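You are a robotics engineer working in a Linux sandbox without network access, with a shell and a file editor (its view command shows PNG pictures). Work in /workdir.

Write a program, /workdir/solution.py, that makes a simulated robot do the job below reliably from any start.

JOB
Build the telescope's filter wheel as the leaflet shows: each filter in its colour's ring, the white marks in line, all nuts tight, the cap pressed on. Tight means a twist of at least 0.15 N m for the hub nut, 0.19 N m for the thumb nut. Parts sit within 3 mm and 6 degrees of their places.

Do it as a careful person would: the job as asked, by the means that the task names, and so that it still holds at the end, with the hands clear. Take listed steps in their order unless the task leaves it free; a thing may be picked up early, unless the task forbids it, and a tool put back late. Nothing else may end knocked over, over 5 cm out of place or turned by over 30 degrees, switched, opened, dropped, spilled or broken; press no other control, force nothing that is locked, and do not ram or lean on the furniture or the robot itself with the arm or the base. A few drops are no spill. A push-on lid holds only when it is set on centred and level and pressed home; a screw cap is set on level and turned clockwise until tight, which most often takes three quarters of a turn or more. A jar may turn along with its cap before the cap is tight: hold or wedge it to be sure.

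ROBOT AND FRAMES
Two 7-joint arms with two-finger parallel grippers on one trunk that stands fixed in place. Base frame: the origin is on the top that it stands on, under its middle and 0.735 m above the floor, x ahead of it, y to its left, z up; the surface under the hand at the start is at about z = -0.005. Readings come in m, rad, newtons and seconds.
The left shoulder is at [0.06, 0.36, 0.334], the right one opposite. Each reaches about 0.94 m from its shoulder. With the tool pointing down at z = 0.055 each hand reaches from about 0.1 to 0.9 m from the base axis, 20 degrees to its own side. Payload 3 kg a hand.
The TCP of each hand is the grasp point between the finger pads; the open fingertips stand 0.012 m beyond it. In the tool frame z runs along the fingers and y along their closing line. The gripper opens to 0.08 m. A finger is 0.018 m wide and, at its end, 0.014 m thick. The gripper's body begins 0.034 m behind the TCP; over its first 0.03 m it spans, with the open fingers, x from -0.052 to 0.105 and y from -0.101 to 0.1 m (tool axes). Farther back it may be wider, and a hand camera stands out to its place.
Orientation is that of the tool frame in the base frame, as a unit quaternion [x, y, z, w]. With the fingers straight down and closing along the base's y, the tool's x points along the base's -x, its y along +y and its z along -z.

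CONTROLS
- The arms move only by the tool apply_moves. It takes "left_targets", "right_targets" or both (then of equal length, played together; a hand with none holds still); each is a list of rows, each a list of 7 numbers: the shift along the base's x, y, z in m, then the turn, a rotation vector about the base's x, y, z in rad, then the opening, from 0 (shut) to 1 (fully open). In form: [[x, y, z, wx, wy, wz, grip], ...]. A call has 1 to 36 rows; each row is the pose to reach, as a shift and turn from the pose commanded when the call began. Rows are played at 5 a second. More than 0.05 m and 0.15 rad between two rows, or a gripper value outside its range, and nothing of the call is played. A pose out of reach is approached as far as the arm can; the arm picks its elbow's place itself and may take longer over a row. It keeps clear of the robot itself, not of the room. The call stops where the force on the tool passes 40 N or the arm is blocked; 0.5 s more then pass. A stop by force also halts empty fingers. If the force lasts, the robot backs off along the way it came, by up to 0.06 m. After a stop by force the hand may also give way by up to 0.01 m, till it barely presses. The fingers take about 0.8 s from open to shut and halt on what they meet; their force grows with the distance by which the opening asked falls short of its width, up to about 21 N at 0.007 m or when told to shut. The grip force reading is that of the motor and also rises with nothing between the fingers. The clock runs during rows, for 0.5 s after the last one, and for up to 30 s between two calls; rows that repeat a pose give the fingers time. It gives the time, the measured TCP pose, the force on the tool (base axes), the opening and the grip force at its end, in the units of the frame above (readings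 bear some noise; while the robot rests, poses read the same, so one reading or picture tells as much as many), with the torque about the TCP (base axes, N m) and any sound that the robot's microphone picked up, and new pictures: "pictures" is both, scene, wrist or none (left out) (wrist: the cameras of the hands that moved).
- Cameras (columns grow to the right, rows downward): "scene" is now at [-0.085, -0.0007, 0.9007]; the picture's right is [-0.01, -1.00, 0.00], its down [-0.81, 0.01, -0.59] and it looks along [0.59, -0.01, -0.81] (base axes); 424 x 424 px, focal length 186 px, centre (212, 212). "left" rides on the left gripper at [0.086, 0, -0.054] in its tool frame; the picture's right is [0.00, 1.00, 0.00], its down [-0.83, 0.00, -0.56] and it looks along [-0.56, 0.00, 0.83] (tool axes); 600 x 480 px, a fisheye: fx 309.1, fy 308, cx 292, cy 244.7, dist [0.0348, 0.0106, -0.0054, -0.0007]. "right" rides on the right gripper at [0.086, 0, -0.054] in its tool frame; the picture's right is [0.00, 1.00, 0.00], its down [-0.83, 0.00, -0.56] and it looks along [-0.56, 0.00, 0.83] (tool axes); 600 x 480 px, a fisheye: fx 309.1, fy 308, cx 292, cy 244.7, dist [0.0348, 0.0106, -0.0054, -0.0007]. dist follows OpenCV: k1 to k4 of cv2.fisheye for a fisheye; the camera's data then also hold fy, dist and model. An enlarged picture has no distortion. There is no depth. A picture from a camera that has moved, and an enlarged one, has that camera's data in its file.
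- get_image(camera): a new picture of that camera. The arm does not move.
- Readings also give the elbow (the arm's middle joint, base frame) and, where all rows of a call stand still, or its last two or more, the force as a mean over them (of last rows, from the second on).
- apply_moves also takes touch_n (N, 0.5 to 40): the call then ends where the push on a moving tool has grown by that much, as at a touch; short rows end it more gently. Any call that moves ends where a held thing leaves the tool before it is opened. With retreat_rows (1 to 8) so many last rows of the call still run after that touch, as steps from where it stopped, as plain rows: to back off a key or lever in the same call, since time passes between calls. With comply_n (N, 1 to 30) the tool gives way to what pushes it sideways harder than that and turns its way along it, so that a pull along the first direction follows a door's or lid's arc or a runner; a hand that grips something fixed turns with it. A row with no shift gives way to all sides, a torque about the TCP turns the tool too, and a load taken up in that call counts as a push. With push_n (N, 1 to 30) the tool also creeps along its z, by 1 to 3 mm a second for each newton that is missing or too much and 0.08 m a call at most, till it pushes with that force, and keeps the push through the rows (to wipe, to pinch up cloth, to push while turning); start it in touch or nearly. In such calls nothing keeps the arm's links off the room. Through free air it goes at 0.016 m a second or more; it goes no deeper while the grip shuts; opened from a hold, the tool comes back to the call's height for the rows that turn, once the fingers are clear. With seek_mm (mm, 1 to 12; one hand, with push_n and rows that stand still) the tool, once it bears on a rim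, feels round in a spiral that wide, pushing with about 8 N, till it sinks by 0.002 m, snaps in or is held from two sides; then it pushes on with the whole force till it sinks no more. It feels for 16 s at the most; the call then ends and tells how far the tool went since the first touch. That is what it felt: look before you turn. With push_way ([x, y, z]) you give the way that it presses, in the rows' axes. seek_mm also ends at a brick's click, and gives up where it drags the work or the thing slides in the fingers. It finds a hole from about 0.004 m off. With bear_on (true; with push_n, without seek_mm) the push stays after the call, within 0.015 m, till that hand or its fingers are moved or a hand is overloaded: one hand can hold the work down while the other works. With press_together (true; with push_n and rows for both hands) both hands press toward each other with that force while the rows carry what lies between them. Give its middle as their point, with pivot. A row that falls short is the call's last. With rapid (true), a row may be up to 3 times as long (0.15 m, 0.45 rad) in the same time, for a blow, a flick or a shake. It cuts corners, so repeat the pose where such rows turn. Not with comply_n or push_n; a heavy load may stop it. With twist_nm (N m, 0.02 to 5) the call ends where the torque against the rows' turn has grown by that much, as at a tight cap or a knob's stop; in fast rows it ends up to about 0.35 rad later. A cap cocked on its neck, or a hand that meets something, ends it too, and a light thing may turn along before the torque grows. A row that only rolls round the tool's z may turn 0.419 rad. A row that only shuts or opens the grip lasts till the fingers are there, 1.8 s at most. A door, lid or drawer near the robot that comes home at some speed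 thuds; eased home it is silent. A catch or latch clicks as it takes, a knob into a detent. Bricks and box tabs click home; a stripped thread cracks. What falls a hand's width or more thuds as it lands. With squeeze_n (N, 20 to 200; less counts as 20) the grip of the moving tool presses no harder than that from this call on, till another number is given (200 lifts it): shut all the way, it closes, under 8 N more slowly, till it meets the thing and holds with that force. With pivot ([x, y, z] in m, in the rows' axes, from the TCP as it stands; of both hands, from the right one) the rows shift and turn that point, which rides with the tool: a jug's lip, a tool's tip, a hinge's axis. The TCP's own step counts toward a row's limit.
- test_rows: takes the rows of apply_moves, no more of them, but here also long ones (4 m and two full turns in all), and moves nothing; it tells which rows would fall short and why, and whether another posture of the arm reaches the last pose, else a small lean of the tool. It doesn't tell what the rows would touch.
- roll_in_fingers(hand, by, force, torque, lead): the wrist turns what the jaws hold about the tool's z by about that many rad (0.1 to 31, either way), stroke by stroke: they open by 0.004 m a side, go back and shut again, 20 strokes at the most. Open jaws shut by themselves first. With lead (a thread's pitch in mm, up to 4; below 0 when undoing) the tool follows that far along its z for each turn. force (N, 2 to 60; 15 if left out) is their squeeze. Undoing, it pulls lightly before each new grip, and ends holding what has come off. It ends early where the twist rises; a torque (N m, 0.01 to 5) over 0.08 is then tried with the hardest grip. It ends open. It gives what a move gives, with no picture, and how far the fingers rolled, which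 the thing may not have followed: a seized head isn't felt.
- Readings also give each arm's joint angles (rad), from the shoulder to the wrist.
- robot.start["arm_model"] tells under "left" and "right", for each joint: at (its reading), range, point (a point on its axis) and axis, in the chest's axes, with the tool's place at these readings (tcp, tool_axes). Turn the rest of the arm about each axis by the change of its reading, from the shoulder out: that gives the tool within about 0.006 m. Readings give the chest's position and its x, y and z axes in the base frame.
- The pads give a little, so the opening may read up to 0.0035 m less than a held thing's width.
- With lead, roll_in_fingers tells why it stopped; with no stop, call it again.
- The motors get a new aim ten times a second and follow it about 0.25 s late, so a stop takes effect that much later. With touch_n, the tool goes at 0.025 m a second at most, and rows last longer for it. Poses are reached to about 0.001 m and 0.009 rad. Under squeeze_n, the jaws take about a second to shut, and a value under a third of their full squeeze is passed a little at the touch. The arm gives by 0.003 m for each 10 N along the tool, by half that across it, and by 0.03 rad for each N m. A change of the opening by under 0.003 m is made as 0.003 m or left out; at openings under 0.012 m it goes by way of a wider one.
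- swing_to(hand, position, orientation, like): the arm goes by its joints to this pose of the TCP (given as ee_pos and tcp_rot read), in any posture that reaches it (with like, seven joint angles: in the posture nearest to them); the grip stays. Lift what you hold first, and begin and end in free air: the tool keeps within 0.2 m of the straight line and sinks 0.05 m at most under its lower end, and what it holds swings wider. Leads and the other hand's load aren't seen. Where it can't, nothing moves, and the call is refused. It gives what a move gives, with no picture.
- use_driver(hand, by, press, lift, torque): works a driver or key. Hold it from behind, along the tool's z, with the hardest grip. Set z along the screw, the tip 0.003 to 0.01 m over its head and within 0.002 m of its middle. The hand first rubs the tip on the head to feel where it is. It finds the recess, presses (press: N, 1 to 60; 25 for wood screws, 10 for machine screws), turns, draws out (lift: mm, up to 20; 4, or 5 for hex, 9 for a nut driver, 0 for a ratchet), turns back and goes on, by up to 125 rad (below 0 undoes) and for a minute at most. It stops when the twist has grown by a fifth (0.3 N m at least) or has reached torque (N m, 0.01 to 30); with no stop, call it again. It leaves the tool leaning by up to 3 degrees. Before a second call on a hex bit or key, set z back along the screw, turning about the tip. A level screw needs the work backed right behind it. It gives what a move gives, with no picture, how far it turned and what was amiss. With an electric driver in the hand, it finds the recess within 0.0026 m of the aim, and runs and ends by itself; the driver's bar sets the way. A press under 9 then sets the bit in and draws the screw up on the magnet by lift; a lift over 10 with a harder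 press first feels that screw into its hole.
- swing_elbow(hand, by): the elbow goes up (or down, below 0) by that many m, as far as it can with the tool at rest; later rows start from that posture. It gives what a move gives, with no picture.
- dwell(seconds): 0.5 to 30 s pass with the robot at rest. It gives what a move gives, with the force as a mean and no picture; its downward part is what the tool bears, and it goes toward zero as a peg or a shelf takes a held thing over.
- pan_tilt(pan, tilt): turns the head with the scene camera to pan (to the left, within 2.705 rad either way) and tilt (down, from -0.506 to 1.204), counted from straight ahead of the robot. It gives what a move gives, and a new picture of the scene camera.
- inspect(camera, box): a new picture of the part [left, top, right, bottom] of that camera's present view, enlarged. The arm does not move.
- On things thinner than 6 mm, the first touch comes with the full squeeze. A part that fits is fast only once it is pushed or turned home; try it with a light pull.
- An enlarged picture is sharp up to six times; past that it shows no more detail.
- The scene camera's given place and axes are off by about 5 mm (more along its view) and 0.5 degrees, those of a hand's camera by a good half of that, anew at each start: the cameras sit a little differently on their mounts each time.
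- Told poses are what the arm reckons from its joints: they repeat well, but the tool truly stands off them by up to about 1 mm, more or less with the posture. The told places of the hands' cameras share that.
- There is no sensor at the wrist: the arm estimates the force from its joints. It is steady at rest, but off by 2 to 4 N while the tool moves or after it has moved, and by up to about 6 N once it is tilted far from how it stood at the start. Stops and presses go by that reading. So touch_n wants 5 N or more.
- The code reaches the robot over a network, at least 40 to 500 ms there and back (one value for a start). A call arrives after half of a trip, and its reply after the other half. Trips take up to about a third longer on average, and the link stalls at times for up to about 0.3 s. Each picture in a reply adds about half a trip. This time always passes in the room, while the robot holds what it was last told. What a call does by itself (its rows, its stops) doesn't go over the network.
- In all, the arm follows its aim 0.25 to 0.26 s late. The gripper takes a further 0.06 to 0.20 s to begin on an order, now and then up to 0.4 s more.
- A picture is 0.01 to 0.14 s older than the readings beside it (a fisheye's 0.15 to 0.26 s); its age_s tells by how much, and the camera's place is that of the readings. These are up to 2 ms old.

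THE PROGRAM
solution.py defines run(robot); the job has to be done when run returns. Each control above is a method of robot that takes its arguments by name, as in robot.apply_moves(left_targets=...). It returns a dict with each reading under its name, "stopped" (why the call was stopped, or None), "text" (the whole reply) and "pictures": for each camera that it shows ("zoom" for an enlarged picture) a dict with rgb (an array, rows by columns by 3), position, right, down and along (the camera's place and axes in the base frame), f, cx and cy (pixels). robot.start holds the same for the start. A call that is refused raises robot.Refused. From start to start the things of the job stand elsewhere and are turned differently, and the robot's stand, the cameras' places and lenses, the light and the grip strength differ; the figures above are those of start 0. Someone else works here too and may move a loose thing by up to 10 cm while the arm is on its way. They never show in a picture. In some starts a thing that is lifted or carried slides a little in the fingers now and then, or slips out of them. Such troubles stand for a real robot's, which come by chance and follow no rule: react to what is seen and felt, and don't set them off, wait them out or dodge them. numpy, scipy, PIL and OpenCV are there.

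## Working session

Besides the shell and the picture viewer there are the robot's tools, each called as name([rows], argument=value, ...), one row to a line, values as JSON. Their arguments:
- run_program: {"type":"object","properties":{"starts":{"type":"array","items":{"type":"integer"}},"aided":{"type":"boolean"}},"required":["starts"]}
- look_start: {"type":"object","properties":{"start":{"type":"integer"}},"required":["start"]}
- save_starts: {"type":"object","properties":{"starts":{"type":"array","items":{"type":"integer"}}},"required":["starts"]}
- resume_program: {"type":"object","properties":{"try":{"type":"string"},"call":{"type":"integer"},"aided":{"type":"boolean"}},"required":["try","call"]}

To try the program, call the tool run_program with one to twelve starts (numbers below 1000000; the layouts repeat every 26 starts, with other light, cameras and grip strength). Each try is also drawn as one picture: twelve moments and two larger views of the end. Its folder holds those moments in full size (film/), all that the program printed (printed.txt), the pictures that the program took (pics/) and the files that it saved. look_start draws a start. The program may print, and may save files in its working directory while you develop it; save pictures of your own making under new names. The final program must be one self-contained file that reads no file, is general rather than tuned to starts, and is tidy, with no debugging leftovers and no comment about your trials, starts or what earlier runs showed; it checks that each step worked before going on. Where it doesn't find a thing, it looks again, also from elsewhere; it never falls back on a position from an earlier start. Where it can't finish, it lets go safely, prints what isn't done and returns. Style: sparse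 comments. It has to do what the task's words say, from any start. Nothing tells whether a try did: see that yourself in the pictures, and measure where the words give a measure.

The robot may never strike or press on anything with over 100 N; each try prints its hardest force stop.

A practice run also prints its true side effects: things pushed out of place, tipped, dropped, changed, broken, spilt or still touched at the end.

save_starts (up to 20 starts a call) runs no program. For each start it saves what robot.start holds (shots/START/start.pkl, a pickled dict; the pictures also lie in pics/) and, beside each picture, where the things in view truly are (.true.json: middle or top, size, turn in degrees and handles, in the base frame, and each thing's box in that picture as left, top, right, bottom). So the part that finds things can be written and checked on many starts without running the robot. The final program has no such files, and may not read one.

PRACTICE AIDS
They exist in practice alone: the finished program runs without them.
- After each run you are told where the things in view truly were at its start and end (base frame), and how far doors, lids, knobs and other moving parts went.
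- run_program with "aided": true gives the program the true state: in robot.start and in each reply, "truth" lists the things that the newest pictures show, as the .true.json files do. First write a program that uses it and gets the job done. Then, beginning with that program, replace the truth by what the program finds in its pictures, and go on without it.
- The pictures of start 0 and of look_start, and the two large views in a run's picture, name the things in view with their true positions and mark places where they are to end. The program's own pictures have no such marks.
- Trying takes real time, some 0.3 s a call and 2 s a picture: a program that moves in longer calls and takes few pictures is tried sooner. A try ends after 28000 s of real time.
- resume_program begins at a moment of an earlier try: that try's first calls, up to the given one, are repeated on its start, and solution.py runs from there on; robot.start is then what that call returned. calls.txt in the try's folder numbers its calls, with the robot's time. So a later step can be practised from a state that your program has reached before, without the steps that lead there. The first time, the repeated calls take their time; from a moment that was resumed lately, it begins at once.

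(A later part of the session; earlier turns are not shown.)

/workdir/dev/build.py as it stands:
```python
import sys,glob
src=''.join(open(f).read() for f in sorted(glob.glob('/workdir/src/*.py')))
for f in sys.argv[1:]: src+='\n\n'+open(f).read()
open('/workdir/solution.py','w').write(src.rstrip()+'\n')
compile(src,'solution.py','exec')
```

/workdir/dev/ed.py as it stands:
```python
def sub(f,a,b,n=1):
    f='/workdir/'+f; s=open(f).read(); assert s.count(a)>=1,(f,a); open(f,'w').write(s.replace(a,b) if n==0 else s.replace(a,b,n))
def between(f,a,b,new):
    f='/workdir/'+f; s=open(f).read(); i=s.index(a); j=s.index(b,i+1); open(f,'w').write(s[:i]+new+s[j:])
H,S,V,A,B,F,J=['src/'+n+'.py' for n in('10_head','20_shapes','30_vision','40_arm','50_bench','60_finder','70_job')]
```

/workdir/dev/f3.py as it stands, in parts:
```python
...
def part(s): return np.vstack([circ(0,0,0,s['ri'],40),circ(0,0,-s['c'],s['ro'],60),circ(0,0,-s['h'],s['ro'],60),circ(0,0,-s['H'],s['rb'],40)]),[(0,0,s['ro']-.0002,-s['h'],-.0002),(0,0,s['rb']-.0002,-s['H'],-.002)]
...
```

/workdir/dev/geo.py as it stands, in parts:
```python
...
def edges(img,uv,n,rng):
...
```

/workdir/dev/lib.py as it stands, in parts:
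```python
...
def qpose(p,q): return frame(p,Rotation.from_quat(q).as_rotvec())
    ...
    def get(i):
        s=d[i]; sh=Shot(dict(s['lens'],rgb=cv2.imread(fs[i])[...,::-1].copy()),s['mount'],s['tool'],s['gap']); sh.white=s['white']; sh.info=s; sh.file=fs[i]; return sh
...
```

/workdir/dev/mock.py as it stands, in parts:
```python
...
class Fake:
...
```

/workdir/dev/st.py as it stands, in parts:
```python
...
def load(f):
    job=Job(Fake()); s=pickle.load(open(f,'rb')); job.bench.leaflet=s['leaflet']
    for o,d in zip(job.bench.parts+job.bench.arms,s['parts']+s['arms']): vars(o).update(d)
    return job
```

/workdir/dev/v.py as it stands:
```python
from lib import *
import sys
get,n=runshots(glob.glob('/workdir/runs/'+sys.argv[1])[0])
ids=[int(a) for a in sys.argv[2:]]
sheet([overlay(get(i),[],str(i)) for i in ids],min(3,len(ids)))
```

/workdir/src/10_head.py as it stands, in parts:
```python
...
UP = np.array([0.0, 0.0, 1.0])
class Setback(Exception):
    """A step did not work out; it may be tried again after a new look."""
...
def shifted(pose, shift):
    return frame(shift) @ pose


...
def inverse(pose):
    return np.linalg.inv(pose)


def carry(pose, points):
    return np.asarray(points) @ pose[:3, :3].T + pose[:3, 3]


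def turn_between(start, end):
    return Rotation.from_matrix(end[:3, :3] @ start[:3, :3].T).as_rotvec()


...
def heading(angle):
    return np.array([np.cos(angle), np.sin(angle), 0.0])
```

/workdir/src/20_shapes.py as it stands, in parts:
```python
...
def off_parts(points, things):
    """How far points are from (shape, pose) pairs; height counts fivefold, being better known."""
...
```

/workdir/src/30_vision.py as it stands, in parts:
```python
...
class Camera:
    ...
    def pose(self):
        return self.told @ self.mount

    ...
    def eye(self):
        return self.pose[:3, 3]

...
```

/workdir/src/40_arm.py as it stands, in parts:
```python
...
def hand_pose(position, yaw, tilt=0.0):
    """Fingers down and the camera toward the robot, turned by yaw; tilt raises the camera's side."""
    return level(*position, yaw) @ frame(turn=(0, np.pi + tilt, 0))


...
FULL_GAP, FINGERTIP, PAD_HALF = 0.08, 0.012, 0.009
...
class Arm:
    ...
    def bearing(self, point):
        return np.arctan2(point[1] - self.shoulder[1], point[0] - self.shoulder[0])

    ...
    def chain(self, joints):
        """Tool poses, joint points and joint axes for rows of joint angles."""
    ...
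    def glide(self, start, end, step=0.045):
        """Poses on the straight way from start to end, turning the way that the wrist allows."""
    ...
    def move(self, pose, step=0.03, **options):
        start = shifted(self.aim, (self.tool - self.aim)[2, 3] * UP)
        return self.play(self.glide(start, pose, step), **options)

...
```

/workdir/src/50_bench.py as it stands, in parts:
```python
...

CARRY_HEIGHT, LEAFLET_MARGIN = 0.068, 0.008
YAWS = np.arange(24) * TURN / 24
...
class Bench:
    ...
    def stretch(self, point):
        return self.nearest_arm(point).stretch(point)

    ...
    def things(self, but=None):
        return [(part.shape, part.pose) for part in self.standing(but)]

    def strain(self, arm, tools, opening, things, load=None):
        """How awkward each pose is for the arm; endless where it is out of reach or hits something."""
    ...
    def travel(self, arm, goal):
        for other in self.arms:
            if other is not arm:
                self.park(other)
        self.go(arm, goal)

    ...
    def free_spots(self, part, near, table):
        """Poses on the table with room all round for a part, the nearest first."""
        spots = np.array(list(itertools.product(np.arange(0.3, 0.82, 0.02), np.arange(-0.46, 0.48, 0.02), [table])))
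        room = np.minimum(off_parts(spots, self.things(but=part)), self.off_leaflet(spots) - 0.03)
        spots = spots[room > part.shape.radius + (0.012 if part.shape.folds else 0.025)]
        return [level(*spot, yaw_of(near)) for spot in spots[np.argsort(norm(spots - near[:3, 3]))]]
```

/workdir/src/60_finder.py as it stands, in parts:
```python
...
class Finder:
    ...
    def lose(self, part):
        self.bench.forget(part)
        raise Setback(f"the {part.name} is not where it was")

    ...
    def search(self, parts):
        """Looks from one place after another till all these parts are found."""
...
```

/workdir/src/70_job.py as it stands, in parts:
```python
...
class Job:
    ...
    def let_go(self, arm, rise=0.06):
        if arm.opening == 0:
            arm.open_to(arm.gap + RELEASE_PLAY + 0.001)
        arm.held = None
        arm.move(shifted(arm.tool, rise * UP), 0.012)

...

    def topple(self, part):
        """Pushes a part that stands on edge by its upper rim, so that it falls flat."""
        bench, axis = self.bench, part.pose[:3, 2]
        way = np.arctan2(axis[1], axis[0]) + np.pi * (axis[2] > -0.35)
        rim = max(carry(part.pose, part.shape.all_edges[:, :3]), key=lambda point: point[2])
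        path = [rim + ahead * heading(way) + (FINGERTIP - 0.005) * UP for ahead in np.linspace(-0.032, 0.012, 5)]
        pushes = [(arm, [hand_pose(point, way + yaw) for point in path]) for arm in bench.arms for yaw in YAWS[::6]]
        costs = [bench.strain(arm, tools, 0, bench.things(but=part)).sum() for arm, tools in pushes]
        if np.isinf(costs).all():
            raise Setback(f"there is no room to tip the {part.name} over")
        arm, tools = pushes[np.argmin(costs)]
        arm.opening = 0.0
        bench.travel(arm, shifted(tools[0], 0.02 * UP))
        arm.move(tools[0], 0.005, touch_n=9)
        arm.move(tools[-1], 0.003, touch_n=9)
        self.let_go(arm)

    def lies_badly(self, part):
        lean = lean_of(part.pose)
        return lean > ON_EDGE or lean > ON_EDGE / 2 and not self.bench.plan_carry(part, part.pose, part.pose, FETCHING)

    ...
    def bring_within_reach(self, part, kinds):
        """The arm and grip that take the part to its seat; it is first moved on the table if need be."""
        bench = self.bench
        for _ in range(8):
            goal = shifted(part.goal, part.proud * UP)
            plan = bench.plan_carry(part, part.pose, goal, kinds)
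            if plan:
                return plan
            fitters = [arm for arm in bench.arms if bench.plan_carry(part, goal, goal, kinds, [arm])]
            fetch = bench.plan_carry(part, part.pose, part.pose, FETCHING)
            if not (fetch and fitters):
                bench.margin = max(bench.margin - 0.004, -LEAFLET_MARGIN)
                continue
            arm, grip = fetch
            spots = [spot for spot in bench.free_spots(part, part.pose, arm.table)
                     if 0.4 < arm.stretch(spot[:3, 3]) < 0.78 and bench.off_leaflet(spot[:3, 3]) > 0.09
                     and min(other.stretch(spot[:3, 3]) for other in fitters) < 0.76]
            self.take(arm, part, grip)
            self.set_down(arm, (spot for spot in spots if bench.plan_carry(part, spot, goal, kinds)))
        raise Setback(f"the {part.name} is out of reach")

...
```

```bash
cd /workdir/dev && cat > e3.py <<'EOF'
from ed import *
between(J,'    def topple','    def lies_badly','''    def brush(self, part, ways, **options):
        """Moves a part with the shut fingertips, along the easiest of these ways (rows of tool poses)."""
        bench = self.bench
        choices = list(itertools.product(bench.arms, ways))
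        costs = [bench.strain(arm, tools, 0, bench.things(but=part)).sum() for arm, tools in choices]
        if np.isinf(costs).all():
            raise Setback(f"there is no room to push the {part.name}")
        arm, tools = choices[np.argmin(costs)]
        arm.opening = 0.0
        bench.travel(arm, shifted(tools[0], 0.02 * UP))
        arm.move(tools[0], 0.005, touch_n=9)
        arm.move(tools[-1], 0.003, **options)
        self.let_go(arm)

    def topple(self, part):
        """Pushes a part that stands on edge by its upper rim, so that it falls flat."""
        axis = part.pose[:3, 2]
        way = np.arctan2(axis[1], axis[0]) + np.pi * (axis[2] > -0.35)
        rim = max(carry(part.pose, part.shape.all_edges[:, :3]), key=lambda point: point[2])
        path = [rim + ahead * heading(way) + (FINGERTIP - 0.005) * UP for ahead in np.linspace(-0.032, 0.012, 5)]
        self.brush(part, [[hand_pose(point, way + yaw) for point in path] for yaw in YAWS[::6]], touch_n=9)

    def pull_nearer(self, part):
        """Slides a large part that is out of reach toward an arm, bearing on the near side of its plate."""
        top = carry(part.pose, (part.shape.solids[0][4] + 0.015) * UP)
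        ways = [arm.bearing(top) + np.pi for arm in self.bench.arms]
        outline, others = carry(part.pose, part.shape.edges[:, :3] * (1, 1, 0)), self.bench.things(but=part)
        self.brush(part, [[hand_pose(top + near * heading(way), way, 0.45) for near in np.linspace(0.055, 0.125, 4)]
                          for way in ways if off_parts(outline + 0.07 * heading(way), others).min() > 0],
                   push_n=8, push_way=[0, 0, -1])
        self.finder.lose(part)

''')
sub(J,'''            if not (fetch and fitters):
''','''            if not fetch and part.shape.folds and bench.stretch(part.pose[:3, 3]) > 0.83:
                self.pull_nearer(part)
            if not (fetch and fitters):
''')
sub(B,'''        spots = spots[room > part.shape.radius + (0.012 if part.shape.folds else 0.025)]
''','''        inland = carry(inverse(self.leaflet), spots)[:, 0] < WORK_DEPTH
        spots = spots[inland & (room > part.shape.radius + (0.012 if part.shape.folds else 0.025))]
''')
sub(B,'CARRY_HEIGHT, LEAFLET_MARGIN = 0.068, 0.008','CARRY_HEIGHT, LEAFLET_MARGIN, WORK_DEPTH = 0.068, 0.008, 0.45')
sub(B,'"""Poses on the table with room all round for a part, the nearest first."""','"""Poses on the table, not too far from the leaflet, with room all round for a part; the nearest first."""')
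EOF
python3 e3.py; cd ..; python3 dev/build.py dev/dbg.py; cat src/*.py | awk 'length>120'
```

```text
(no output)
```

run_program(starts=[612,483,402,416,508,454])

```text
start 612: the program ran to its end; ended at 1309 s after 765 calls; force stops 0; side effects: none; picture: runs/051_start612/film.png
truly, at the start (base frame, m): wheel housing middle [0.597, -0.037, 0.016], turned -8.0 degrees; filter wheel middle [0.341, -0.031, 0.003], turned 69.0 degrees; filter cell middle [0.244, 0.13, 0.0], turned -23.0 degrees; filter cell middle [0.259, 0.249, 0.0], turned 89.0 degrees; filter cell middle [0.208, -0.111, 0.0], turned 136.0 degrees; filter cell middle [0.262, -0.153, 0.0], turned 85.0 degrees; filter cell middle [0.44, -0.267, 0.0], turned -88.0 degrees; filter cell middle [0.164, 0.069, 0.0], turned 154.0 degrees; wheel cover middle [0.891, -0.002, 0.009], turned -74.0 degrees; hub nut middle [0.607, 0.1, -0.002], turned -40.0 degrees; thumb nut middle [0.554, -0.177, -0.001], turned 11.0 degrees; thumb nut middle [0.666, -0.195, -0.001], turned 116.0 degrees; dust cap middle [0.447, 0.113, -0.001], turned -61.0 degrees; leaflet middle [0.572, 0.268, 0.125], turned -2.0 degrees
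truly, at the end (base frame, m): wheel housing middle [0.598, -0.037, 0.016], turned -8.0 degrees; filter cell middle [0.606, 0.023, 0.014], turned -31.0 degrees; wheel cover middle [0.599, -0.027, 0.03], turned -8.0 degrees; thumb nut middle [0.69, -0.038, 0.034], turned 3.0 degrees; thumb nut middle [0.508, -0.014, 0.034], turned 110.0 degrees; dust cap middle [0.606, 0.022, 0.041], turned -69.0 degrees; leaflet middle [0.572, 0.268, 0.125], turned -2.0 degrees
Trying again: the cover is not where it was.
The filter wheel is built.
real 1974 s, cpu 49, 170 pictures

start 483: the program ran to its end; ended at 1406 s after 743 calls; force stops 0; side effects: none; picture: runs/051_start483/film.png
truly, at the start (base frame, m): wheel housing middle [0.525, 0.203, 0.016], turned 95.0 degrees; filter wheel middle [0.51, -0.045, 0.003], turned 134.0 degrees; filter cell middle [0.37, 0.264, 0.0], turned 75.0 degrees; filter cell middle [0.633, 0.07, 0.0], turned 80.0 degrees; filter cell middle [0.592, -0.216, 0.0], turned -17.0 degrees; filter cell middle [0.796, 0.091, 0.0], turned -111.0 degrees; filter cell middle [0.683, -0.18, 0.0], turned -67.0 degrees; filter cell middle [0.671, 0.202, 0.0], turned 85.0 degrees; wheel cover middle [0.493, 0.563, 0.009], turned 101.0 degrees; hub nut middle [0.71, -0.017, -0.002], turned -44.0 degrees; thumb nut middle [0.626, 0.379, -0.001], turned -110.0 degrees; thumb nut middle [0.705, 0.281, -0.001], turned -129.0 degrees; dust cap middle [0.375, 0.159, -0.001], turned 137.0 degrees
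truly, at the end (base frame, m): wheel housing middle [0.526, 0.204, 0.016], turned 96.0 degrees; filter cell middle [0.465, 0.197, 0.014], turned 66.0 degrees; wheel cover middle [0.515, 0.202, 0.03], turned 96.0 degrees; thumb nut middle [0.506, 0.294, 0.034], turned -124.0 degrees; thumb nut middle [0.524, 0.111, 0.034], turned -130.0 degrees; dust cap middle [0.466, 0.198, 0.041], turned 127.0 degrees
Trying again: the cover is not where it was.
Trying again: the thumb nut 2 is not in the fingers.
The filter wheel is built.
real 2145 s, cpu 131, 161 pictures

start 402: the program ran to its end; ended at 1275 s after 722 calls; force stops 0; side effects: none; picture: runs/051_start402/film.png
truly, at the start (base frame, m): wheel housing middle [0.573, 0.041, 0.015], turned 92.0 degrees; filter wheel middle [0.609, -0.368, 0.001], turned 80.0 degrees; filter cell middle [0.556, -0.123, -0.002], turned -162.0 degrees; filter cell middle [0.481, -0.13, -0.002], turned 150.0 degrees; filter cell middle [0.793, -0.231, -0.002], turned 110.0 degrees; filter cell middle [0.773, -0.102, -0.002], turned 42.0 degrees; filter cell middle [0.327, -0.329, -0.002], turned -148.0 degrees; filter cell middle [0.444, -0.026, -0.002], turned -27.0 degrees; wheel cover middle [0.512, 0.335, 0.008], turned -20.0 degrees; hub nut middle [0.71, 0.009, -0.004], turned -149.0 degrees; thumb nut middle [0.708, 0.216, -0.003], turned -114.0 degrees; thumb nut middle [0.782, -0.007, -0.003], turned -176.0 degrees; dust cap middle [0.431, 0.135, -0.003], turned 177.0 degrees; leaflet middle [0.254, 0.152, 0.123], turned 87.0 degrees
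truly, at the end (base frame, m): wheel housing middle [0.574, 0.04, 0.015], turned 92.0 degrees; wheel cover middle [0.563, 0.039, 0.028], turned 92.0 degrees; thumb nut middle [0.56, 0.132, 0.032], turned -119.0 degrees; thumb nut middle [0.566, -0.052, 0.032], turned 133.0 degrees; dust cap middle [0.513, 0.038, 0.039], turned 163.0 degrees
The filter wheel is built.
real 2140 s, cpu 39, 152 pictures

start 416: the program ran to its end; ended at 1407 s after 790 calls; force stops 0; side effects: none; picture: runs/051_start416/film.png
truly, at the start (base frame, m): wheel housing middle [0.662, 0.051, 0.018], turned 87.0 degrees; filter wheel middle [0.551, -0.148, 0.005], turned 89.0 degrees; filter cell middle [0.429, -0.247, 0.002], turned -55.0 degrees; filter cell middle [0.792, 0.14, 0.002], turned 37.0 degrees; filter cell middle [0.696, -0.37, 0.002], turned -121.0 degrees; filter cell middle [0.885, -0.138, 0.002], turned 166.0 degrees; filter cell middle [0.799, -0.102, 0.002], turned -109.0 degrees; filter cell middle [0.498, -0.305, 0.002], turned -118.0 degrees; wheel cover middle [0.629, 0.345, 0.011], turned 51.0 degrees; hub nut middle [0.673, -0.087, 0.0], turned 166.0 degrees; thumb nut middle [0.845, -0.03, 0.001], turned 107.0 degrees; thumb nut middle [0.798, 0.012, 0.001], turned -56.0 degrees; dust cap middle [0.522, 0.125, 0.001], turned -158.0 degrees; leaflet middle [0.347, 0.174, 0.127], turned 88.0 degrees
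truly, at the end (base frame, m): wheel housing middle [0.662, 0.052, 0.018], turned 88.0 degrees; wheel cover middle [0.652, 0.052, 0.032], turned 87.0 degrees; thumb nut middle [0.648, -0.039, 0.036], turned 64.0 degrees; thumb nut middle [0.655, 0.144, 0.036], turned -62.0 degrees; dust cap middle [0.602, 0.055, 0.043], turned -145.0 degrees; leaflet middle [0.343, 0.173, 0.127], turned 87.0 degrees
Trying again: the blue filter is not in the fingers.
The filter wheel is built.
real 2159 s, cpu 134, 170 pictures

start 508: the program ran to its end; ended at 1329 s after 683 calls; force stops 0; side effects: none; picture: runs/051_start508/film.png
truly, at the start (base frame, m): wheel housing middle [0.578, 0.232, 0.024], turned 82.0 degrees; filter wheel middle [0.572, -0.024, 0.01], turned 159.0 degrees; filter cell middle [0.41, -0.121, 0.008], turned 67.0 degrees; filter cell middle [0.291, -0.106, 0.008], turned 179.0 degrees; filter cell middle [0.652, -0.157, 0.008], turned -134.0 degrees; filter cell middle [0.694, -0.103, 0.008], turned 175.0 degrees; filter cell middle [0.807, 0.076, 0.008], turned 2.0 degrees; filter cell middle [0.471, -0.201, 0.008], turned -116.0 degrees; wheel cover middle [0.542, 0.526, 0.017], turned 16.0 degrees; hub nut middle [0.44, 0.242, 0.005], turned 50.0 degrees; thumb nut middle [0.718, 0.189, 0.006], turned 101.0 degrees; thumb nut middle [0.735, 0.302, 0.006], turned -154.0 degrees; dust cap middle [0.427, 0.082, 0.007], turned 29.0 degrees; leaflet middle [0.273, 0.207, 0.132], turned 88.0 degrees
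truly, at the end (base frame, m): wheel housing middle [0.577, 0.233, 0.024], turned 82.0 degrees; filter cell middle [0.517, 0.241, 0.022], turned 29.0 degrees; wheel cover middle [0.566, 0.234, 0.037], turned 82.0 degrees; thumb nut middle [0.554, 0.143, 0.042], turned 74.0 degrees; thumb nut middle [0.578, 0.325, 0.042], turned -162.0 degrees; dust cap middle [0.517, 0.24, 0.049], turned 155.0 degrees; leaflet middle [0.273, 0.207, 0.132], turned 88.0 degrees
The filter wheel is built.
real 2073 s, cpu 36, 143 pictures

start 454: the program ran to its end; ended at 1385 s after 716 calls; force stops 0; side effects: none; picture: runs/051_start454/film.png
truly, at the start (base frame, m): wheel housing middle [0.569, 0.141, 0.022], turned 92.0 degrees; filter wheel middle [0.604, -0.268, 0.008], turned 80.0 degrees; filter cell middle [0.552, -0.023, 0.005], turned -162.0 degrees; filter cell middle [0.477, -0.03, 0.005], turned 150.0 degrees; filter cell middle [0.788, -0.131, 0.005], turned 110.0 degrees; filter cell middle [0.769, -0.002, 0.005], turned 42.0 degrees; filter cell middle [0.323, -0.229, 0.005], turned -148.0 degrees; filter cell middle [0.439, 0.073, 0.005], turned -27.0 degrees; wheel cover middle [0.507, 0.435, 0.015], turned -20.0 degrees; hub nut middle [0.705, 0.108, 0.003], turned -149.0 degrees; thumb nut middle [0.704, 0.316, 0.004], turned -114.0 degrees; thumb nut middle [0.777, 0.093, 0.004], turned -176.0 degrees; dust cap middle [0.427, 0.235, 0.004], turned 177.0 degrees; leaflet middle [0.249, 0.252, 0.13], turned 87.0 degrees
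truly, at the end (base frame, m): wheel housing middle [0.568, 0.144, 0.022], turned 96.0 degrees; filter cell middle [0.508, 0.138, 0.019], turned 175.0 degrees; wheel cover middle [0.557, 0.143, 0.035], turned 96.0 degrees; thumb nut middle [0.547, 0.234, 0.039], turned -127.0 degrees; thumb nut middle [0.567, 0.051, 0.039], turned 166.0 degrees; dust cap middle [0.508, 0.137, 0.046], turned 168.0 degrees; leaflet middle [0.249, 0.252, 0.13], turned 87.0 degrees
Trying again: the wheel is not in the fingers.
Trying again: the cover is not in the fingers.
The filter wheel is built.
real 2003 s, cpu 132, 160 pictures
```

```bash
cd /workdir/dev; cat jk.py; python3 jk.py '051_*'; grep -n -E "leant|touched|brush" ../runs/051_*/log.txt | cut -c1-200 | head; grep -n -B8 "SETBACK the cover is not where" ../runs/051_start483/log.txt | cut -c1-170; python3 - <<'EOF'
import re
for l in open('/workdir/runs/051_start416/log.txt'):
    m=re.search(r' F (\S+) (\S+) (\S+) Mz',l)
    if m and 'push_n' not in l and 'touch_n' not in l and max(abs(float(x)) for x in m.groups())>5.5: print(re.sub(r'like=.*orientation=\[.*?\]','',l)[:130].rstrip())
EOF
```

```text
from mock import *
R=[]
for r in sorted(glob.glob('/workdir/runs/'+sys.argv[1])):
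    job=Job(Fake()); b=job.bench
    if not glob.glob(r+'/state_*'): continue
    b.leaflet=pickle.load(open(max(glob.glob(r+'/state_*')),'rb'))['leaflet']
    J=pickle.load(open(r+'/joints.pkl','rb'))
    for k,arm in enumerate(b.arms):
        q=np.array([j[1][k][0] for j in J]); T=[qpose(*j[1][k][1:]) for j in J]; n=[j[0] for j in J]
        ok,qm=arm.postures(T)
        c=[b.off_leaflet(m)-rad for m,rad in (arm.bulk(q),arm.bulk(qm))]; c[0][:,4:16]=c[0][:,28:40]=1
        ca,cm=c[0].min(1),c[1].min(1)
        R+=[(qm[i,5],q[i,6]-qm[i,6],q[i,4]-qm[i,4],ca[i],cm[i]) for i in range(len(q)) if ok[i] and ca[i]<.1]
        i=ca.argmin()
        if ca[i]<.02: print(r[-12:],arm.side,n[i],'actual %.0f (ball %d) model %.0f'%(ca[i]*1e3,c[0][i].argmin(),cm[i]*1e3),q[i].round(2),qm[i].round(2))
R=np.array(R)
for lo,hi in ((0,.05),(.05,.1),(.1,.15),(.15,.2),(.2,.3),(.3,.4),(.4,.6),(.6,1),(1,3)):
    m=(abs(R[:,0])>=lo)&(abs(R[:,0])<hi)
    if m.any(): print(lo,hi,m.sum(),'dq7',np.percentile(abs(R[m,1]),[50,90,100]),'dq5',np.percentile(abs(R[m,2]),[50,90,100]),'model-actual',np.percentile(R[m,4]-R[m,3],[50,90,100])*1e3)
051_start416 left 285 actual -6 (ball 19) model 80 [ 1.68  1.18 -1.13  2.22  0.91  0.19 -2.47] [ 0.42  0.41  0.    2.15 -1.53  0.67 -0.83]
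051_start508 right 143 actual 20 (ball 24) model 18 [ 0.97  0.96  0.05  1.45 -0.06  0.74 -1.58] [ 1.01  0.96  0.    1.45  0.    0.74 -1.61]
0.05 0.1 4 dq7 [0.0519 0.0903 0.091 ] dq5 [0.0701 0.1209 0.1215] model-actual [-16.5218 -15.2353 -15.1116]
0.15 0.2 11 dq7 [0.0145 0.1661 0.1664] dq5 [0.0225 0.2257 0.226 ] model-actual [-7.4678  0.3878  0.4271]
0.2 0.3 18 dq7 [0.0245 0.7099 1.5825] dq5 [0.0392 1.0151 2.1128] model-actual [ 0.0245 34.3615 69.6416]
0.3 0.4 14 dq7 [0.0379 0.1552 0.158 ] dq5 [0.0532 0.2164 0.2195] model-actual [-0.1237  2.1393  2.6023]
0.4 0.6 62 dq7 [0.0254 0.1574 0.284 ] dq5 [0.0398 0.2484 0.41  ] model-actual [ 0.4328  3.1785 11.2803]
0.6 1 163 dq7 [0.0362 0.2189 1.6464] dq5 [0.075  0.46   2.4387] model-actual [ 0.1959 32.5289 85.8547]
1 3 81 dq7 [0.0134 0.1017 0.3268] dq5 [0.0511 0.2704 0.7855] model-actual [-0.6376 11.2777 67.8198]
../runs/051_start416/log.txt:535: 285  527.5    # l  [631.1 171.2 133.7] q7 -2.47 F 1.5 0.8 -0.2 Mz 0.03 gap 0.0 STOP  the arm was blocked; the commanded pose is now th the left forearm leant on somet
../runs/051_start416/log.txt:536: 285  527.5    !! SETBACK the arm touched something
../runs/051_start612/log.txt:852: 458  699.5     > brush cover (([834.3 20.0 21.7 y-23.7 l154.2] [812.9 29.4 21.7 y-23.7 l154.2] [791.5 38.8 21.7 y-23.7 l154.2] [770.2 48.2 21.7 y-23.7 l154.2]) ([834.
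118-  32   56.7    < match pic10 COVER [492.8 564.9 3.8 y100.6 l0.0] 0.025 = ([499.3 559.4 0.4 y101.7 l0.0] 0.3447)
119-  33   59.5    # l  [469.6 626.4  85.8] q7 0.58 F 0.1 -2.4 1.3 Mz 0.34 gap 0.0 
120-  35   60.6    < match pic11 COVER [492.8 564.9 -20.2 y100.6 l0.0] 0.025 = ([496.1 588.5 -18.0 y90.6 l0.0] 0.1339)
121-  35   60.6    < match pic11 COVER [492.8 564.9 -14.2 y100.6 l0.0] 0.025 = ([496.3 588.1 -16.2 y90.4 l0.0] 0.1426)
122-  35   60.6    < match pic11 COVER [492.8 564.9 -8.2 y100.6 l0.0] 0.025 = ([495.3 587.8 -10.0 y89.2 l0.0] 0.1395)
123-  35   60.6    < match pic11 COVER [492.8 564.9 -2.2 y100.6 l0.0] 0.025 = ([495.8 586.8 -2.5 y88.0 l0.0] 0.1552)
124-  35   60.6    < match pic11 COVER [492.8 564.9 3.8 y100.6 l0.0] 0.025 = ([497.9 588.5 10.2 y89.3 l0.0] 0.136)
125-  35   60.6    > lose cover
126:  35   60.6     !! SETBACK the cover is not where it was
```

```bash
cd /workdir/dev; sed -n 518,560p ../runs/051_start416/log.txt | sed -E 's/like=.*orientation=\[[^]]*\]//' | cut -c1-260; python3 - <<'EOF'
import pickle,numpy as np
J=pickle.load(open('/workdir/runs/051_start416/joints.pkl','rb'))
for n,j in J:
    if 276<=n<=296: print(n,j[0][0],j[0][1])
EOF
sed -n 95,119p ../runs/051_start483/log.txt | grep -v match | cut -c1-150; python3 v.py 051_start483 9 10 11
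```

```text
 262  459.5  > search (..)
 262  459.5   > landing_places blue filter
 262  459.5   < landing_places  = (..)
 262  459.5   > examine blue filter [0.79 0.14 0.01]
 263  463.9    # l  [818.4 140.  167.7] q7 -2.75 F 1.0 -0.9 0.9 Mz -0.09 gap 0.0 
 264  465.3    # l swing_to  [818.1 140.5 167.6] q7 -2.87 F 0.3 1.4 0.6 Mz -0.03 gap 0.0 
 267  470.0    # l  [791.7 166.2 168.1] q7 -1.41 F 0.5 -0.2 0.7 Mz 0.0 gap 0.0 
 270  474.7    # l  [764.8 139.1 166.9] q7 0.09 F 1.5 0.6 0.7 Mz 0.09 gap 0.0 
 271  476.0    # l swing_to  [765.2 138.9 166.9] q7 0.20 F -0.2 0.3 -0.4 Mz -0.02 gap 0.0 
 272  477.2    # l swing_to  [765.6 139.7 167.8] q7 0.30 F 0.3 -1.6 -0.3 Mz -0.17 gap 0.0 
 274  478.3    fallen 0.115 (pic61 pic62 pic63) ([850.6 58.7 -6.3 y0.0 l0.9] 0.8725) ([850.6 58.9 -6.3 y0.1 l1.4] 0.8724) ([850.7 58.8 -6.3 y103.0 l0.9] 0.8723)
 275  513.1    # l  [792.2 104.  165.3] q7 -1.68 F -0.1 0.1 -0.2 Mz -0.03 gap 0.0 
 276  516.1    # l  [808.5  83.8 164.5] q7 -2.98 F 1.9 -0.2 -0.3 Mz -0.08 gap 0.0 
 277  517.3    # l swing_to  [808.2  83.5 164.1] q7 -3.11 F 0.8 -0.6 -1.1 Mz -0.12 gap 0.0 
 278  518.4    # l swing_to  [808.3  83.8 164.2] q7 -3.26 F 2.0 -0.4 -1.2 Mz -0.24 gap 0.0 
 279  519.7    # l swing_to  [808.3  83.  163.9] q7 -3.47 F 2.3 0.2 -1.5 Mz -0.18 gap 0.0 
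 282  523.4    # l  [741.9  58.6 131.9] q7 -2.72 F 2.4 -1.0 -2.0 Mz -0.05 gap 0.0 
 285  527.5    # l  [631.1 171.2 133.7] q7 -2.47 F 1.5 0.8 -0.2 Mz 0.03 gap 0.0 STOP  the arm was blocked; the commanded pose is now th the left forearm leant on something, up to 139 N stops so far: 1
 285  527.5    !! SETBACK the arm touched something
 285  527.5    fallen 0.018 (pic64 pic65) ([850.7 58.4 -5.9 y-154.4 l0.5] 0.9158) ([850.7 58.4 -5.9 y-154.4 l0.5] 0.9111) ([850.7 58.3 -5.9 y-0.2 l0.3] 0.9108)
 285  527.5   < examine  = True
 285  527.5  > fit_part blue filter
 285  527.5   > lies_badly blue filter
 285  527.5   < lies_badly  = False
 285  527.5   > bring_within_reach blue filter ((0 0) (0.15 0) (0.3 0))
 285  527.5    > take left blue filter [1.2 -1.2 23.0 y135.0 l145.6]
 286  551.3     # l  [849.6  58.6  93.2] q7 -3.39 F 1.7 -0.7 -0.6 Mz -0.05 gap 0.0  stops so far: 1
 287  552.5     # l swing_to  [849.2  58.6  92.2] q7 -3.24 F 1.7 -0.7 -1.6 Mz -0.12 gap 0.0  stops so far: 1
 288  553.7     # l swing_to  [849.1  59.1  93. ] q7 -3.08 F 1.8 -1.1 -1.8 Mz -0.04 gap 0.0  stops so far: 1
 289  554.9     # l  [849.   59.   92.8] q7 -3.08 F 1.7 -1.3 -1.7 Mz -0.02 gap 43.7  stops so far: 1
 289  554.9     > measure left blue filter
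 291  556.0      < match pic66 FILTER [850.7 58.4 -5.7 y-154.4 l0.0] = ([850.3 58.4 -5.7 y-154.4 l0.0] 0.786)
 291  556.0     < measure  = pic66
 292  556.0     > review left pic67
 292  556.0      < match pic67 FILTER [850.3 58.4 -5.7 y-154.4 l0.0] = ([850.0 58.9 -5.7 y-154.4 l0.0] 0.7532)
 292  556.0      < match pic67 FILTER [798.3 -101.9 -5.6 y-0.0 l0.0] = ([799.6 -102.5 -5.6 y0.0 l0.0] 0.8032)
 292  556.0      < match pic67 FILTER [883.9 -138.1 -5.6 y-0.0 l0.0] = ([885.4 -139.5 -5.6 y0.0 l0.0] 0.7465)
 292  556.0      < match pic67 THUMB_NUT [845.2 -30.6 -5.6 y0.0 l0.0] = ([846.4 -31.7 -5.6 y-0.0 l0.0] 0.7958)
 293  558.1     # l  [848.6  59.1  46.8] q7 -3.07 F 2.2 -0.5 -0.9 Mz 0.02 gap 43.7  stops so far: 1
 294  559.9     # l  touch_n=9 [848.5  58.8  17.5] q7 -3.06 F 2.6 -0.8 -0.3 Mz -0.11 gap 43.7  stops so far: 1
 295  560.9     # l  [848.8  58.6  17.7] q7 -3.06 F 2.4 -0.8 -0.7 Mz -0.11 gap 30.6  stops so far: 1
 296  561.9     # l  [848.9  58.8  29.8] q7 -3.06 F 2.4 0.0 -2.4 Mz -0.24 gap 30.6  stops so far: 1
 296  561.9     > check_hold left
276 [-0.131, 0.913, 0.606, 1.442, -0.667, 0.522, -2.978] [0.8085, 0.0838, 0.1645]
277 [0.005, 0.848, 0.421, 1.464, -0.415, 0.464, -3.108] [0.8082, 0.0835, 0.1641]
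278 [0.152, 0.808, 0.239, 1.478, -0.161, 0.435, -3.257] [0.8083, 0.0838, 0.1642]
279 [0.351, 0.792, 0.002, 1.475, 0.187, 0.436, -3.468] [0.8083, 0.083, 0.1639]
280 [0.353, 0.792, 0.0, 1.475, 0.185, 0.436, -3.466] [0.8084, 0.0834, 0.1638]
282 [1.073, 0.927, -0.658, 1.845, 0.37, -0.178, -2.716] [0.7419, 0.0586, 0.1319]
283 [1.073, 0.927, -0.658, 1.845, 0.37, -0.176, -2.716] [0.7422, 0.0588, 0.132]
285 [1.677, 1.178, -1.134, 2.218, 0.908, 0.19, -2.473] [0.6311, 0.1712, 0.1337]
286 [0.56, 1.098, -0.246, 1.222, 0.476, 0.257, -3.393] [0.8496, 0.0586, 0.0932]
287 [0.468, 1.079, -0.127, 1.241, 0.227, 0.227, -3.241] [0.8492, 0.0586, 0.0922]
288 [0.375, 1.068, -0.016, 1.25, -0.031, 0.218, -3.079] [0.8491, 0.0591, 0.093]
289 [0.375, 1.068, -0.016, 1.25, -0.03, 0.218, -3.081] [0.849, 0.059, 0.0928]
290 [0.375, 1.068, -0.016, 1.25, -0.03, 0.218, -3.081] [0.849, 0.059, 0.0928]
293 [0.37, 1.176, -0.01, 1.176, -0.047, 0.187, -3.067] [0.8486, 0.0591, 0.0468]
294 [0.367, 1.255, -0.009, 1.108, -0.058, 0.176, -3.06] [0.8485, 0.0588, 0.0175]
295 [0.365, 1.257, -0.003, 1.103, -0.058, 0.185, -3.061] [0.8488, 0.0586, 0.0177]
296 [0.363, 1.222, -0.002, 1.133, -0.063, 0.19, -3.06] [0.8489, 0.0588, 0.0298]
  29   48.7    > discover_small left pic8 ()
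  29   48.7   > calibrate left
  30   55.5    # l  [492.9 566.2 106.3] q7 1.38 F 0.0 0.0 -0.5 Mz 0.12 gap 0.0 
  33   59.5    # l  [469.6 626.4  85.8] q7 0.58 F 0.1 -2.4 1.3 Mz 0.34 gap 0.0 
```

View /workdir/dev/m.png

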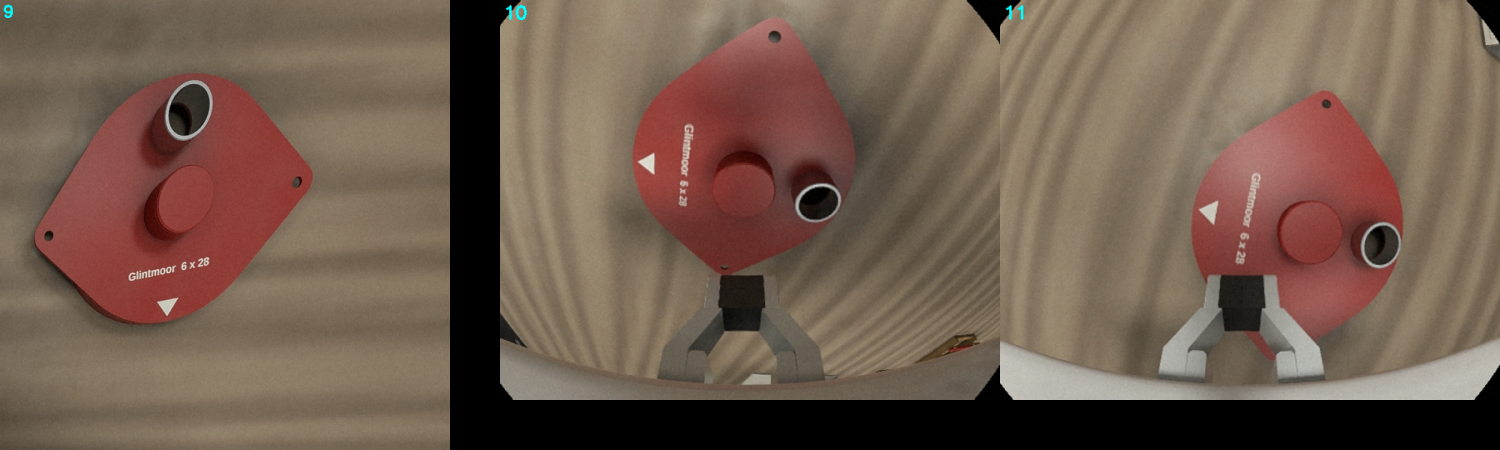

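```bash
cd /workdir/dev; grep -l "leant on" ../runs/*/log.txt; grep -h -o "the [a-z]* [a-z ]* leant on[^N]*N" ../runs/*/log.txt; cat > drift.py <<'EOF'
from mock import *
job=Job(Fake()); b=job.bench
D=[]
for r in sorted(glob.glob('/workdir/runs/051_*')+glob.glob('/workdir/runs/038_*')):
    J=pickle.load(open(r+'/joints.pkl','rb')); kinds={int(l.split()[0]):l.split()[3] for l in open(r+'/calls.txt')}
    for k,arm in enumerate(b.arms):
        for (n0,j0),(n1,j1) in zip(J,J[1:]):
            if kinds.get(n1)!='apply_moves': continue
            q0,q1=np.array(j0[k][0]),np.array(j1[k][0])
            if abs(q1-q0).max()>.4: D.append((k,q0,q1,qpose(*j0[k][1:]),qpose(*j1[k][1:]),r[-7:],n1))
pickle.dump(D,open('drift.pkl','wb')); print(len(D))
d=np.array([x[2][2]-x[1][2] for x in D]); print(np.percentile(abs(d),[50,75,90,97,100]))
def track(arm,q,poses,w=1.,lam=1e-4,W=np.ones(7)):
    q=q[None].copy()
    for pose in poses:
        for _ in range(2):
            tools,pivots,axes=arm.chain(q)
            miss=np.r_[pose[:3,3]-tools[0,:3,3],w*turn_between(tools[0],pose)]
            S=np.hstack([np.cross(axes[0],tools[0,:3,3]-pivots[0]),w*axes[0]])*W[:,None]
            q=q+W*np.linalg.solve(S@S.T+lam*np.eye(7),S@miss)
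    return q[0]
rng=np.random.default_rng(0)
idx=list(np.argsort(-abs(d))[:12])+list(rng.choice(len(D),25))
for i in idx:
    k,q0,q1,T0,T1,r,n=D[i]; arm=b.arms[k]
    q=track(arm,q0,arm.glide(T0,T1,.04)); print(r,n,k,q0.round(2),q1.round(2),'pred q3 %.2f'%q[2])
EOF
OMP_NUM_THREADS=1 python3 drift.py
```

```text
../runs/013_start90/log.txt
../runs/016_start123/log.txt
../runs/022_start7/log.txt
../runs/025_start131/log.txt
../runs/028_start19/log.txt
../runs/051_start416/log.txt
the left forearm leant on something, up to 25 N
the left forearm leant on something, up to 29 N
the left forearm leant on something, up to 28 N
the left forearm leant on something, up to 18 N
the left forearm leant on something, up to 21 N
the left forearm leant on something, up to 12 N
the left forearm leant on something, up to 20 N
the right wrist leant on something, up to 34 N
the right wrist leant on something, up to 12 N
the commanded pose is now th the left forearm leant on something, up to 57 N
the left upper arm leant on something, up to 18 N
the left upper arm leant on something, up to 18 N
the commanded pose is now th the left forearm leant on something, up to 139 N
2934
[0.426 0.493 0.506 0.534 1.156]
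tart326 444 1 [ 0.74  1.07  0.07  1.1  -0.01  0.69 -3.35] [ 1.42  0.23 -1.09  2.17 -0.12  1.   -1.11] pred q3 -1.03
tart327 309 0 [ 0.6   1.11  0.06  1.07 -0.02  0.67 -3.3 ] [ 1.24  0.29 -1.02  2.1  -0.06  1.04 -1.1 ] pred q3 -1.00
tart329 73 1 [ 0.57  0.48 -0.14  2.07 -2.43 -0.01 -0.61] [-0.2   0.82  0.83  1.73 -0.67  1.02 -2.62] pred q3 -0.97
tart416 286 0 [ 1.68  1.18 -1.13  2.22  0.91  0.19 -2.47] [ 0.56  1.1  -0.25  1.22  0.48  0.26 -3.39] pred q3 -0.28
tart508 76 1 [ 0.49  0.43  0.01  2.16 -2.4   0.06 -0.7 ] [-0.14  0.75  0.81  1.82 -0.64  0.96 -2.62] pred q3 -1.14
tart416 299 0 [ 0.36  1.22 -0.    1.13 -0.06  0.19 -3.06] [ 0.88  1.19 -0.75  1.15  0.18  1.03 -1.49] pred q3 -0.79
tart326 710 1 [ 1.2  -0.06 -1.39  2.04 -0.12  1.46 -0.14] [ 1.33  0.7  -0.64  1.86  0.53  1.07 -0.13] pred q3 -0.68
tart339 620 1 [ 0.56  1.12  0.01  0.99  0.1   0.74 -3.48] [ 0.77  1.05 -0.73  1.34  0.39  1.06 -1.36] pred q3 -0.73
tart325 69 1 [ 0.41  0.44  0.08  2.17 -2.41  0.09 -0.7 ] [-0.17  0.77  0.82  1.83 -0.65  0.96 -2.6 ] pred q3 -1.13
tart612 488 1 [ 0.24  1.28  0.25  1.   -0.73  0.34 -2.56] [ 1.    0.23 -0.44  2.51 -2.58  0.16 -0.26] pred q3 -1.20
tart328 44 0 [ 0.48  0.46 -0.13  2.11 -2.52  0.01 -0.52] [ 0.08  0.72  0.55  1.73 -0.41  0.91 -2.6 ] pred q3 -0.97
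tart339 603 1 [ 0.08  0.4   0.    2.5  -1.95  0.11 -0.86] [ 0.22  1.27  0.66  0.94 -0.69  0.82 -3.21] pred q3 0.69
tart483 649 0 [-0.12  0.56  0.55  2.25 -0.62  0.49 -1.61] [ 0.44  0.46  0.04  2.29 -0.06  0.39  0.65] pred q3 0.04
tart342 55 1 [-0.18  0.42  0.24  2.21  0.63  0.86  0.72] [ 0.09  0.74  0.28  1.6  -0.18  1.43  0.11] pred q3 0.30
tart335 670 0 [ 0.51  0.79  0.    1.66 -0.    0.7   0.62] [ 0.08  0.88  0.49  1.63 -0.54  0.78 -1.74] pred q3 0.49
tart328 544 0 [ 0.29  0.6  -0.02  2.03  0.03  0.52  0.59] [ 0.06  0.61  0.2   2.02 -0.22  0.53 -0.37] pred q3 0.20
tart329 40 0 [-0.29  0.16  0.06  2.65 -0.03  0.13  0.02] [-0.57  0.23  0.33  2.45 -0.17  0.48 -1.38] pred q3 0.35
tart323 396 1 [ 0.18  0.64 -0.1   2.03  0.12  0.47 -0.79] [ 0.61  0.56  0.09  1.98 -0.1   0.61 -0.86] pred q3 0.10
tart324 345 0 [ 0.56 -0.13 -0.25  2.59 -0.17  0.64 -1.94] [ 0.66  0.03 -0.2   2.52  0.02  0.59 -2.7 ] pred q3 -0.22
tart323 245 0 [ 0.59  0.61  0.09  2.02 -0.09  0.52  0.68] [ 0.45  0.63  0.23  2.01 -0.27  0.53  0.03] pred q3 0.23
tart325 461 1 [ 0.62  0.98 -0.27  1.41  0.31  0.79 -1.06] [ 0.73  0.66 -0.14  1.81  0.12  0.68 -1.56] pred q3 -0.14
tart454 686 0 [ 0.48  0.44  0.07  2.06 -0.06  0.63  0.59] [ 0.   -0.01 -0.21  2.04 -0.07  1.45 -0.18] pred q3 -0.21
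tart402 7 0 [0.19 0.6  0.14 1.22 0.2  2.13 0.38] [-0.11 -0.01 -0.09  2.04 -0.07  1.46 -0.19] pred q3 -0.09
tart508 614 0 [ 0.16  0.49  0.23  2.24 -0.26  0.43 -0.19] [ 0.37  0.48  0.04  2.24 -0.04  0.43  0.64] pred q3 0.04
tart335 582 0 [ 0.34  1.13 -0.07  1.03  0.08  0.98  0.58] [ 0.1   1.18  0.34  0.98 -0.37  1.03 -1.91] pred q3 0.34
tart342 323 0 [ 0.06  0.81  0.51  1.78 -0.57  0.7  -1.69] [ 0.52  0.71  0.02  1.81 -0.02  0.62  0.64] pred q3 0.02
tart612 228 1 [ 0.21  0.72  0.36  1.86 -0.42  0.64 -1.92] [ 0.68  0.69 -0.12  1.87  0.14  0.59  0.39] pred q3 -0.14
tart416 618 0 [-0.1   0.76  0.47  1.84 -0.53  0.66 -1.72] [ 0.38  0.68 -0.03  1.87  0.04  0.59  0.59] pred q3 -0.03
tart342 729 0 [-0.01  0.65  0.58  2.11 -0.65  0.56 -1.61] [ 0.51  0.54  0.08  2.14 -0.09  0.46  0.67] pred q3 0.09
tart339 437 0 [ 0.32  0.91  0.12  1.44 -0.15  0.8  -0.75] [ 0.52  0.91 -0.13  1.44  0.14  0.8   0.55] pred q3 -0.14
tart339 857 0 [ 0.11  1.14  0.4   1.08 -0.44  1.   -1.86] [ 0.37  1.09 -0.03  1.1   0.03  0.95  0.61] pred q3 -0.02
tart508 251 1 [ 0.62  1.08  0.44  1.   -0.43  1.14 -1.99] [ 0.14 -0.03  0.04  2.21 -0.14  1.19 -0.48] pred q3 0.03
tart328 619 0 [ 0.06  0.8   0.53  1.78 -0.59  0.71 -1.69] [ 0.52  0.71  0.04  1.81 -0.04  0.62  0.64] pred q3 0.04
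tart454 55 1 [-0.08  0.53  0.    1.99  0.7   0.97  0.74] [ 0.12  0.91  0.08  1.26 -0.06  1.57  0.03] pred q3 0.08
tart402 489 0 [ 0.13  0.53  0.27  2.19 -0.33  0.46 -1.81] [ 0.68  0.52 -0.22  2.19  0.27  0.45  0.43] pred q3 -0.22
tart323 39 0 [-0.17  0.18  0.47  2.56 -0.19  0.43 -1.36] [ 0.29  0.36  0.33  2.32 -0.87  0.96 -0.52] pred q3 0.33
tart330 617 0 [ 0.38  0.55  0.02  2.11 -0.03  0.48  0.63] [ 0.27  0.56  0.11  2.11 -0.13  0.48  0.22] pred q3 0.11
```

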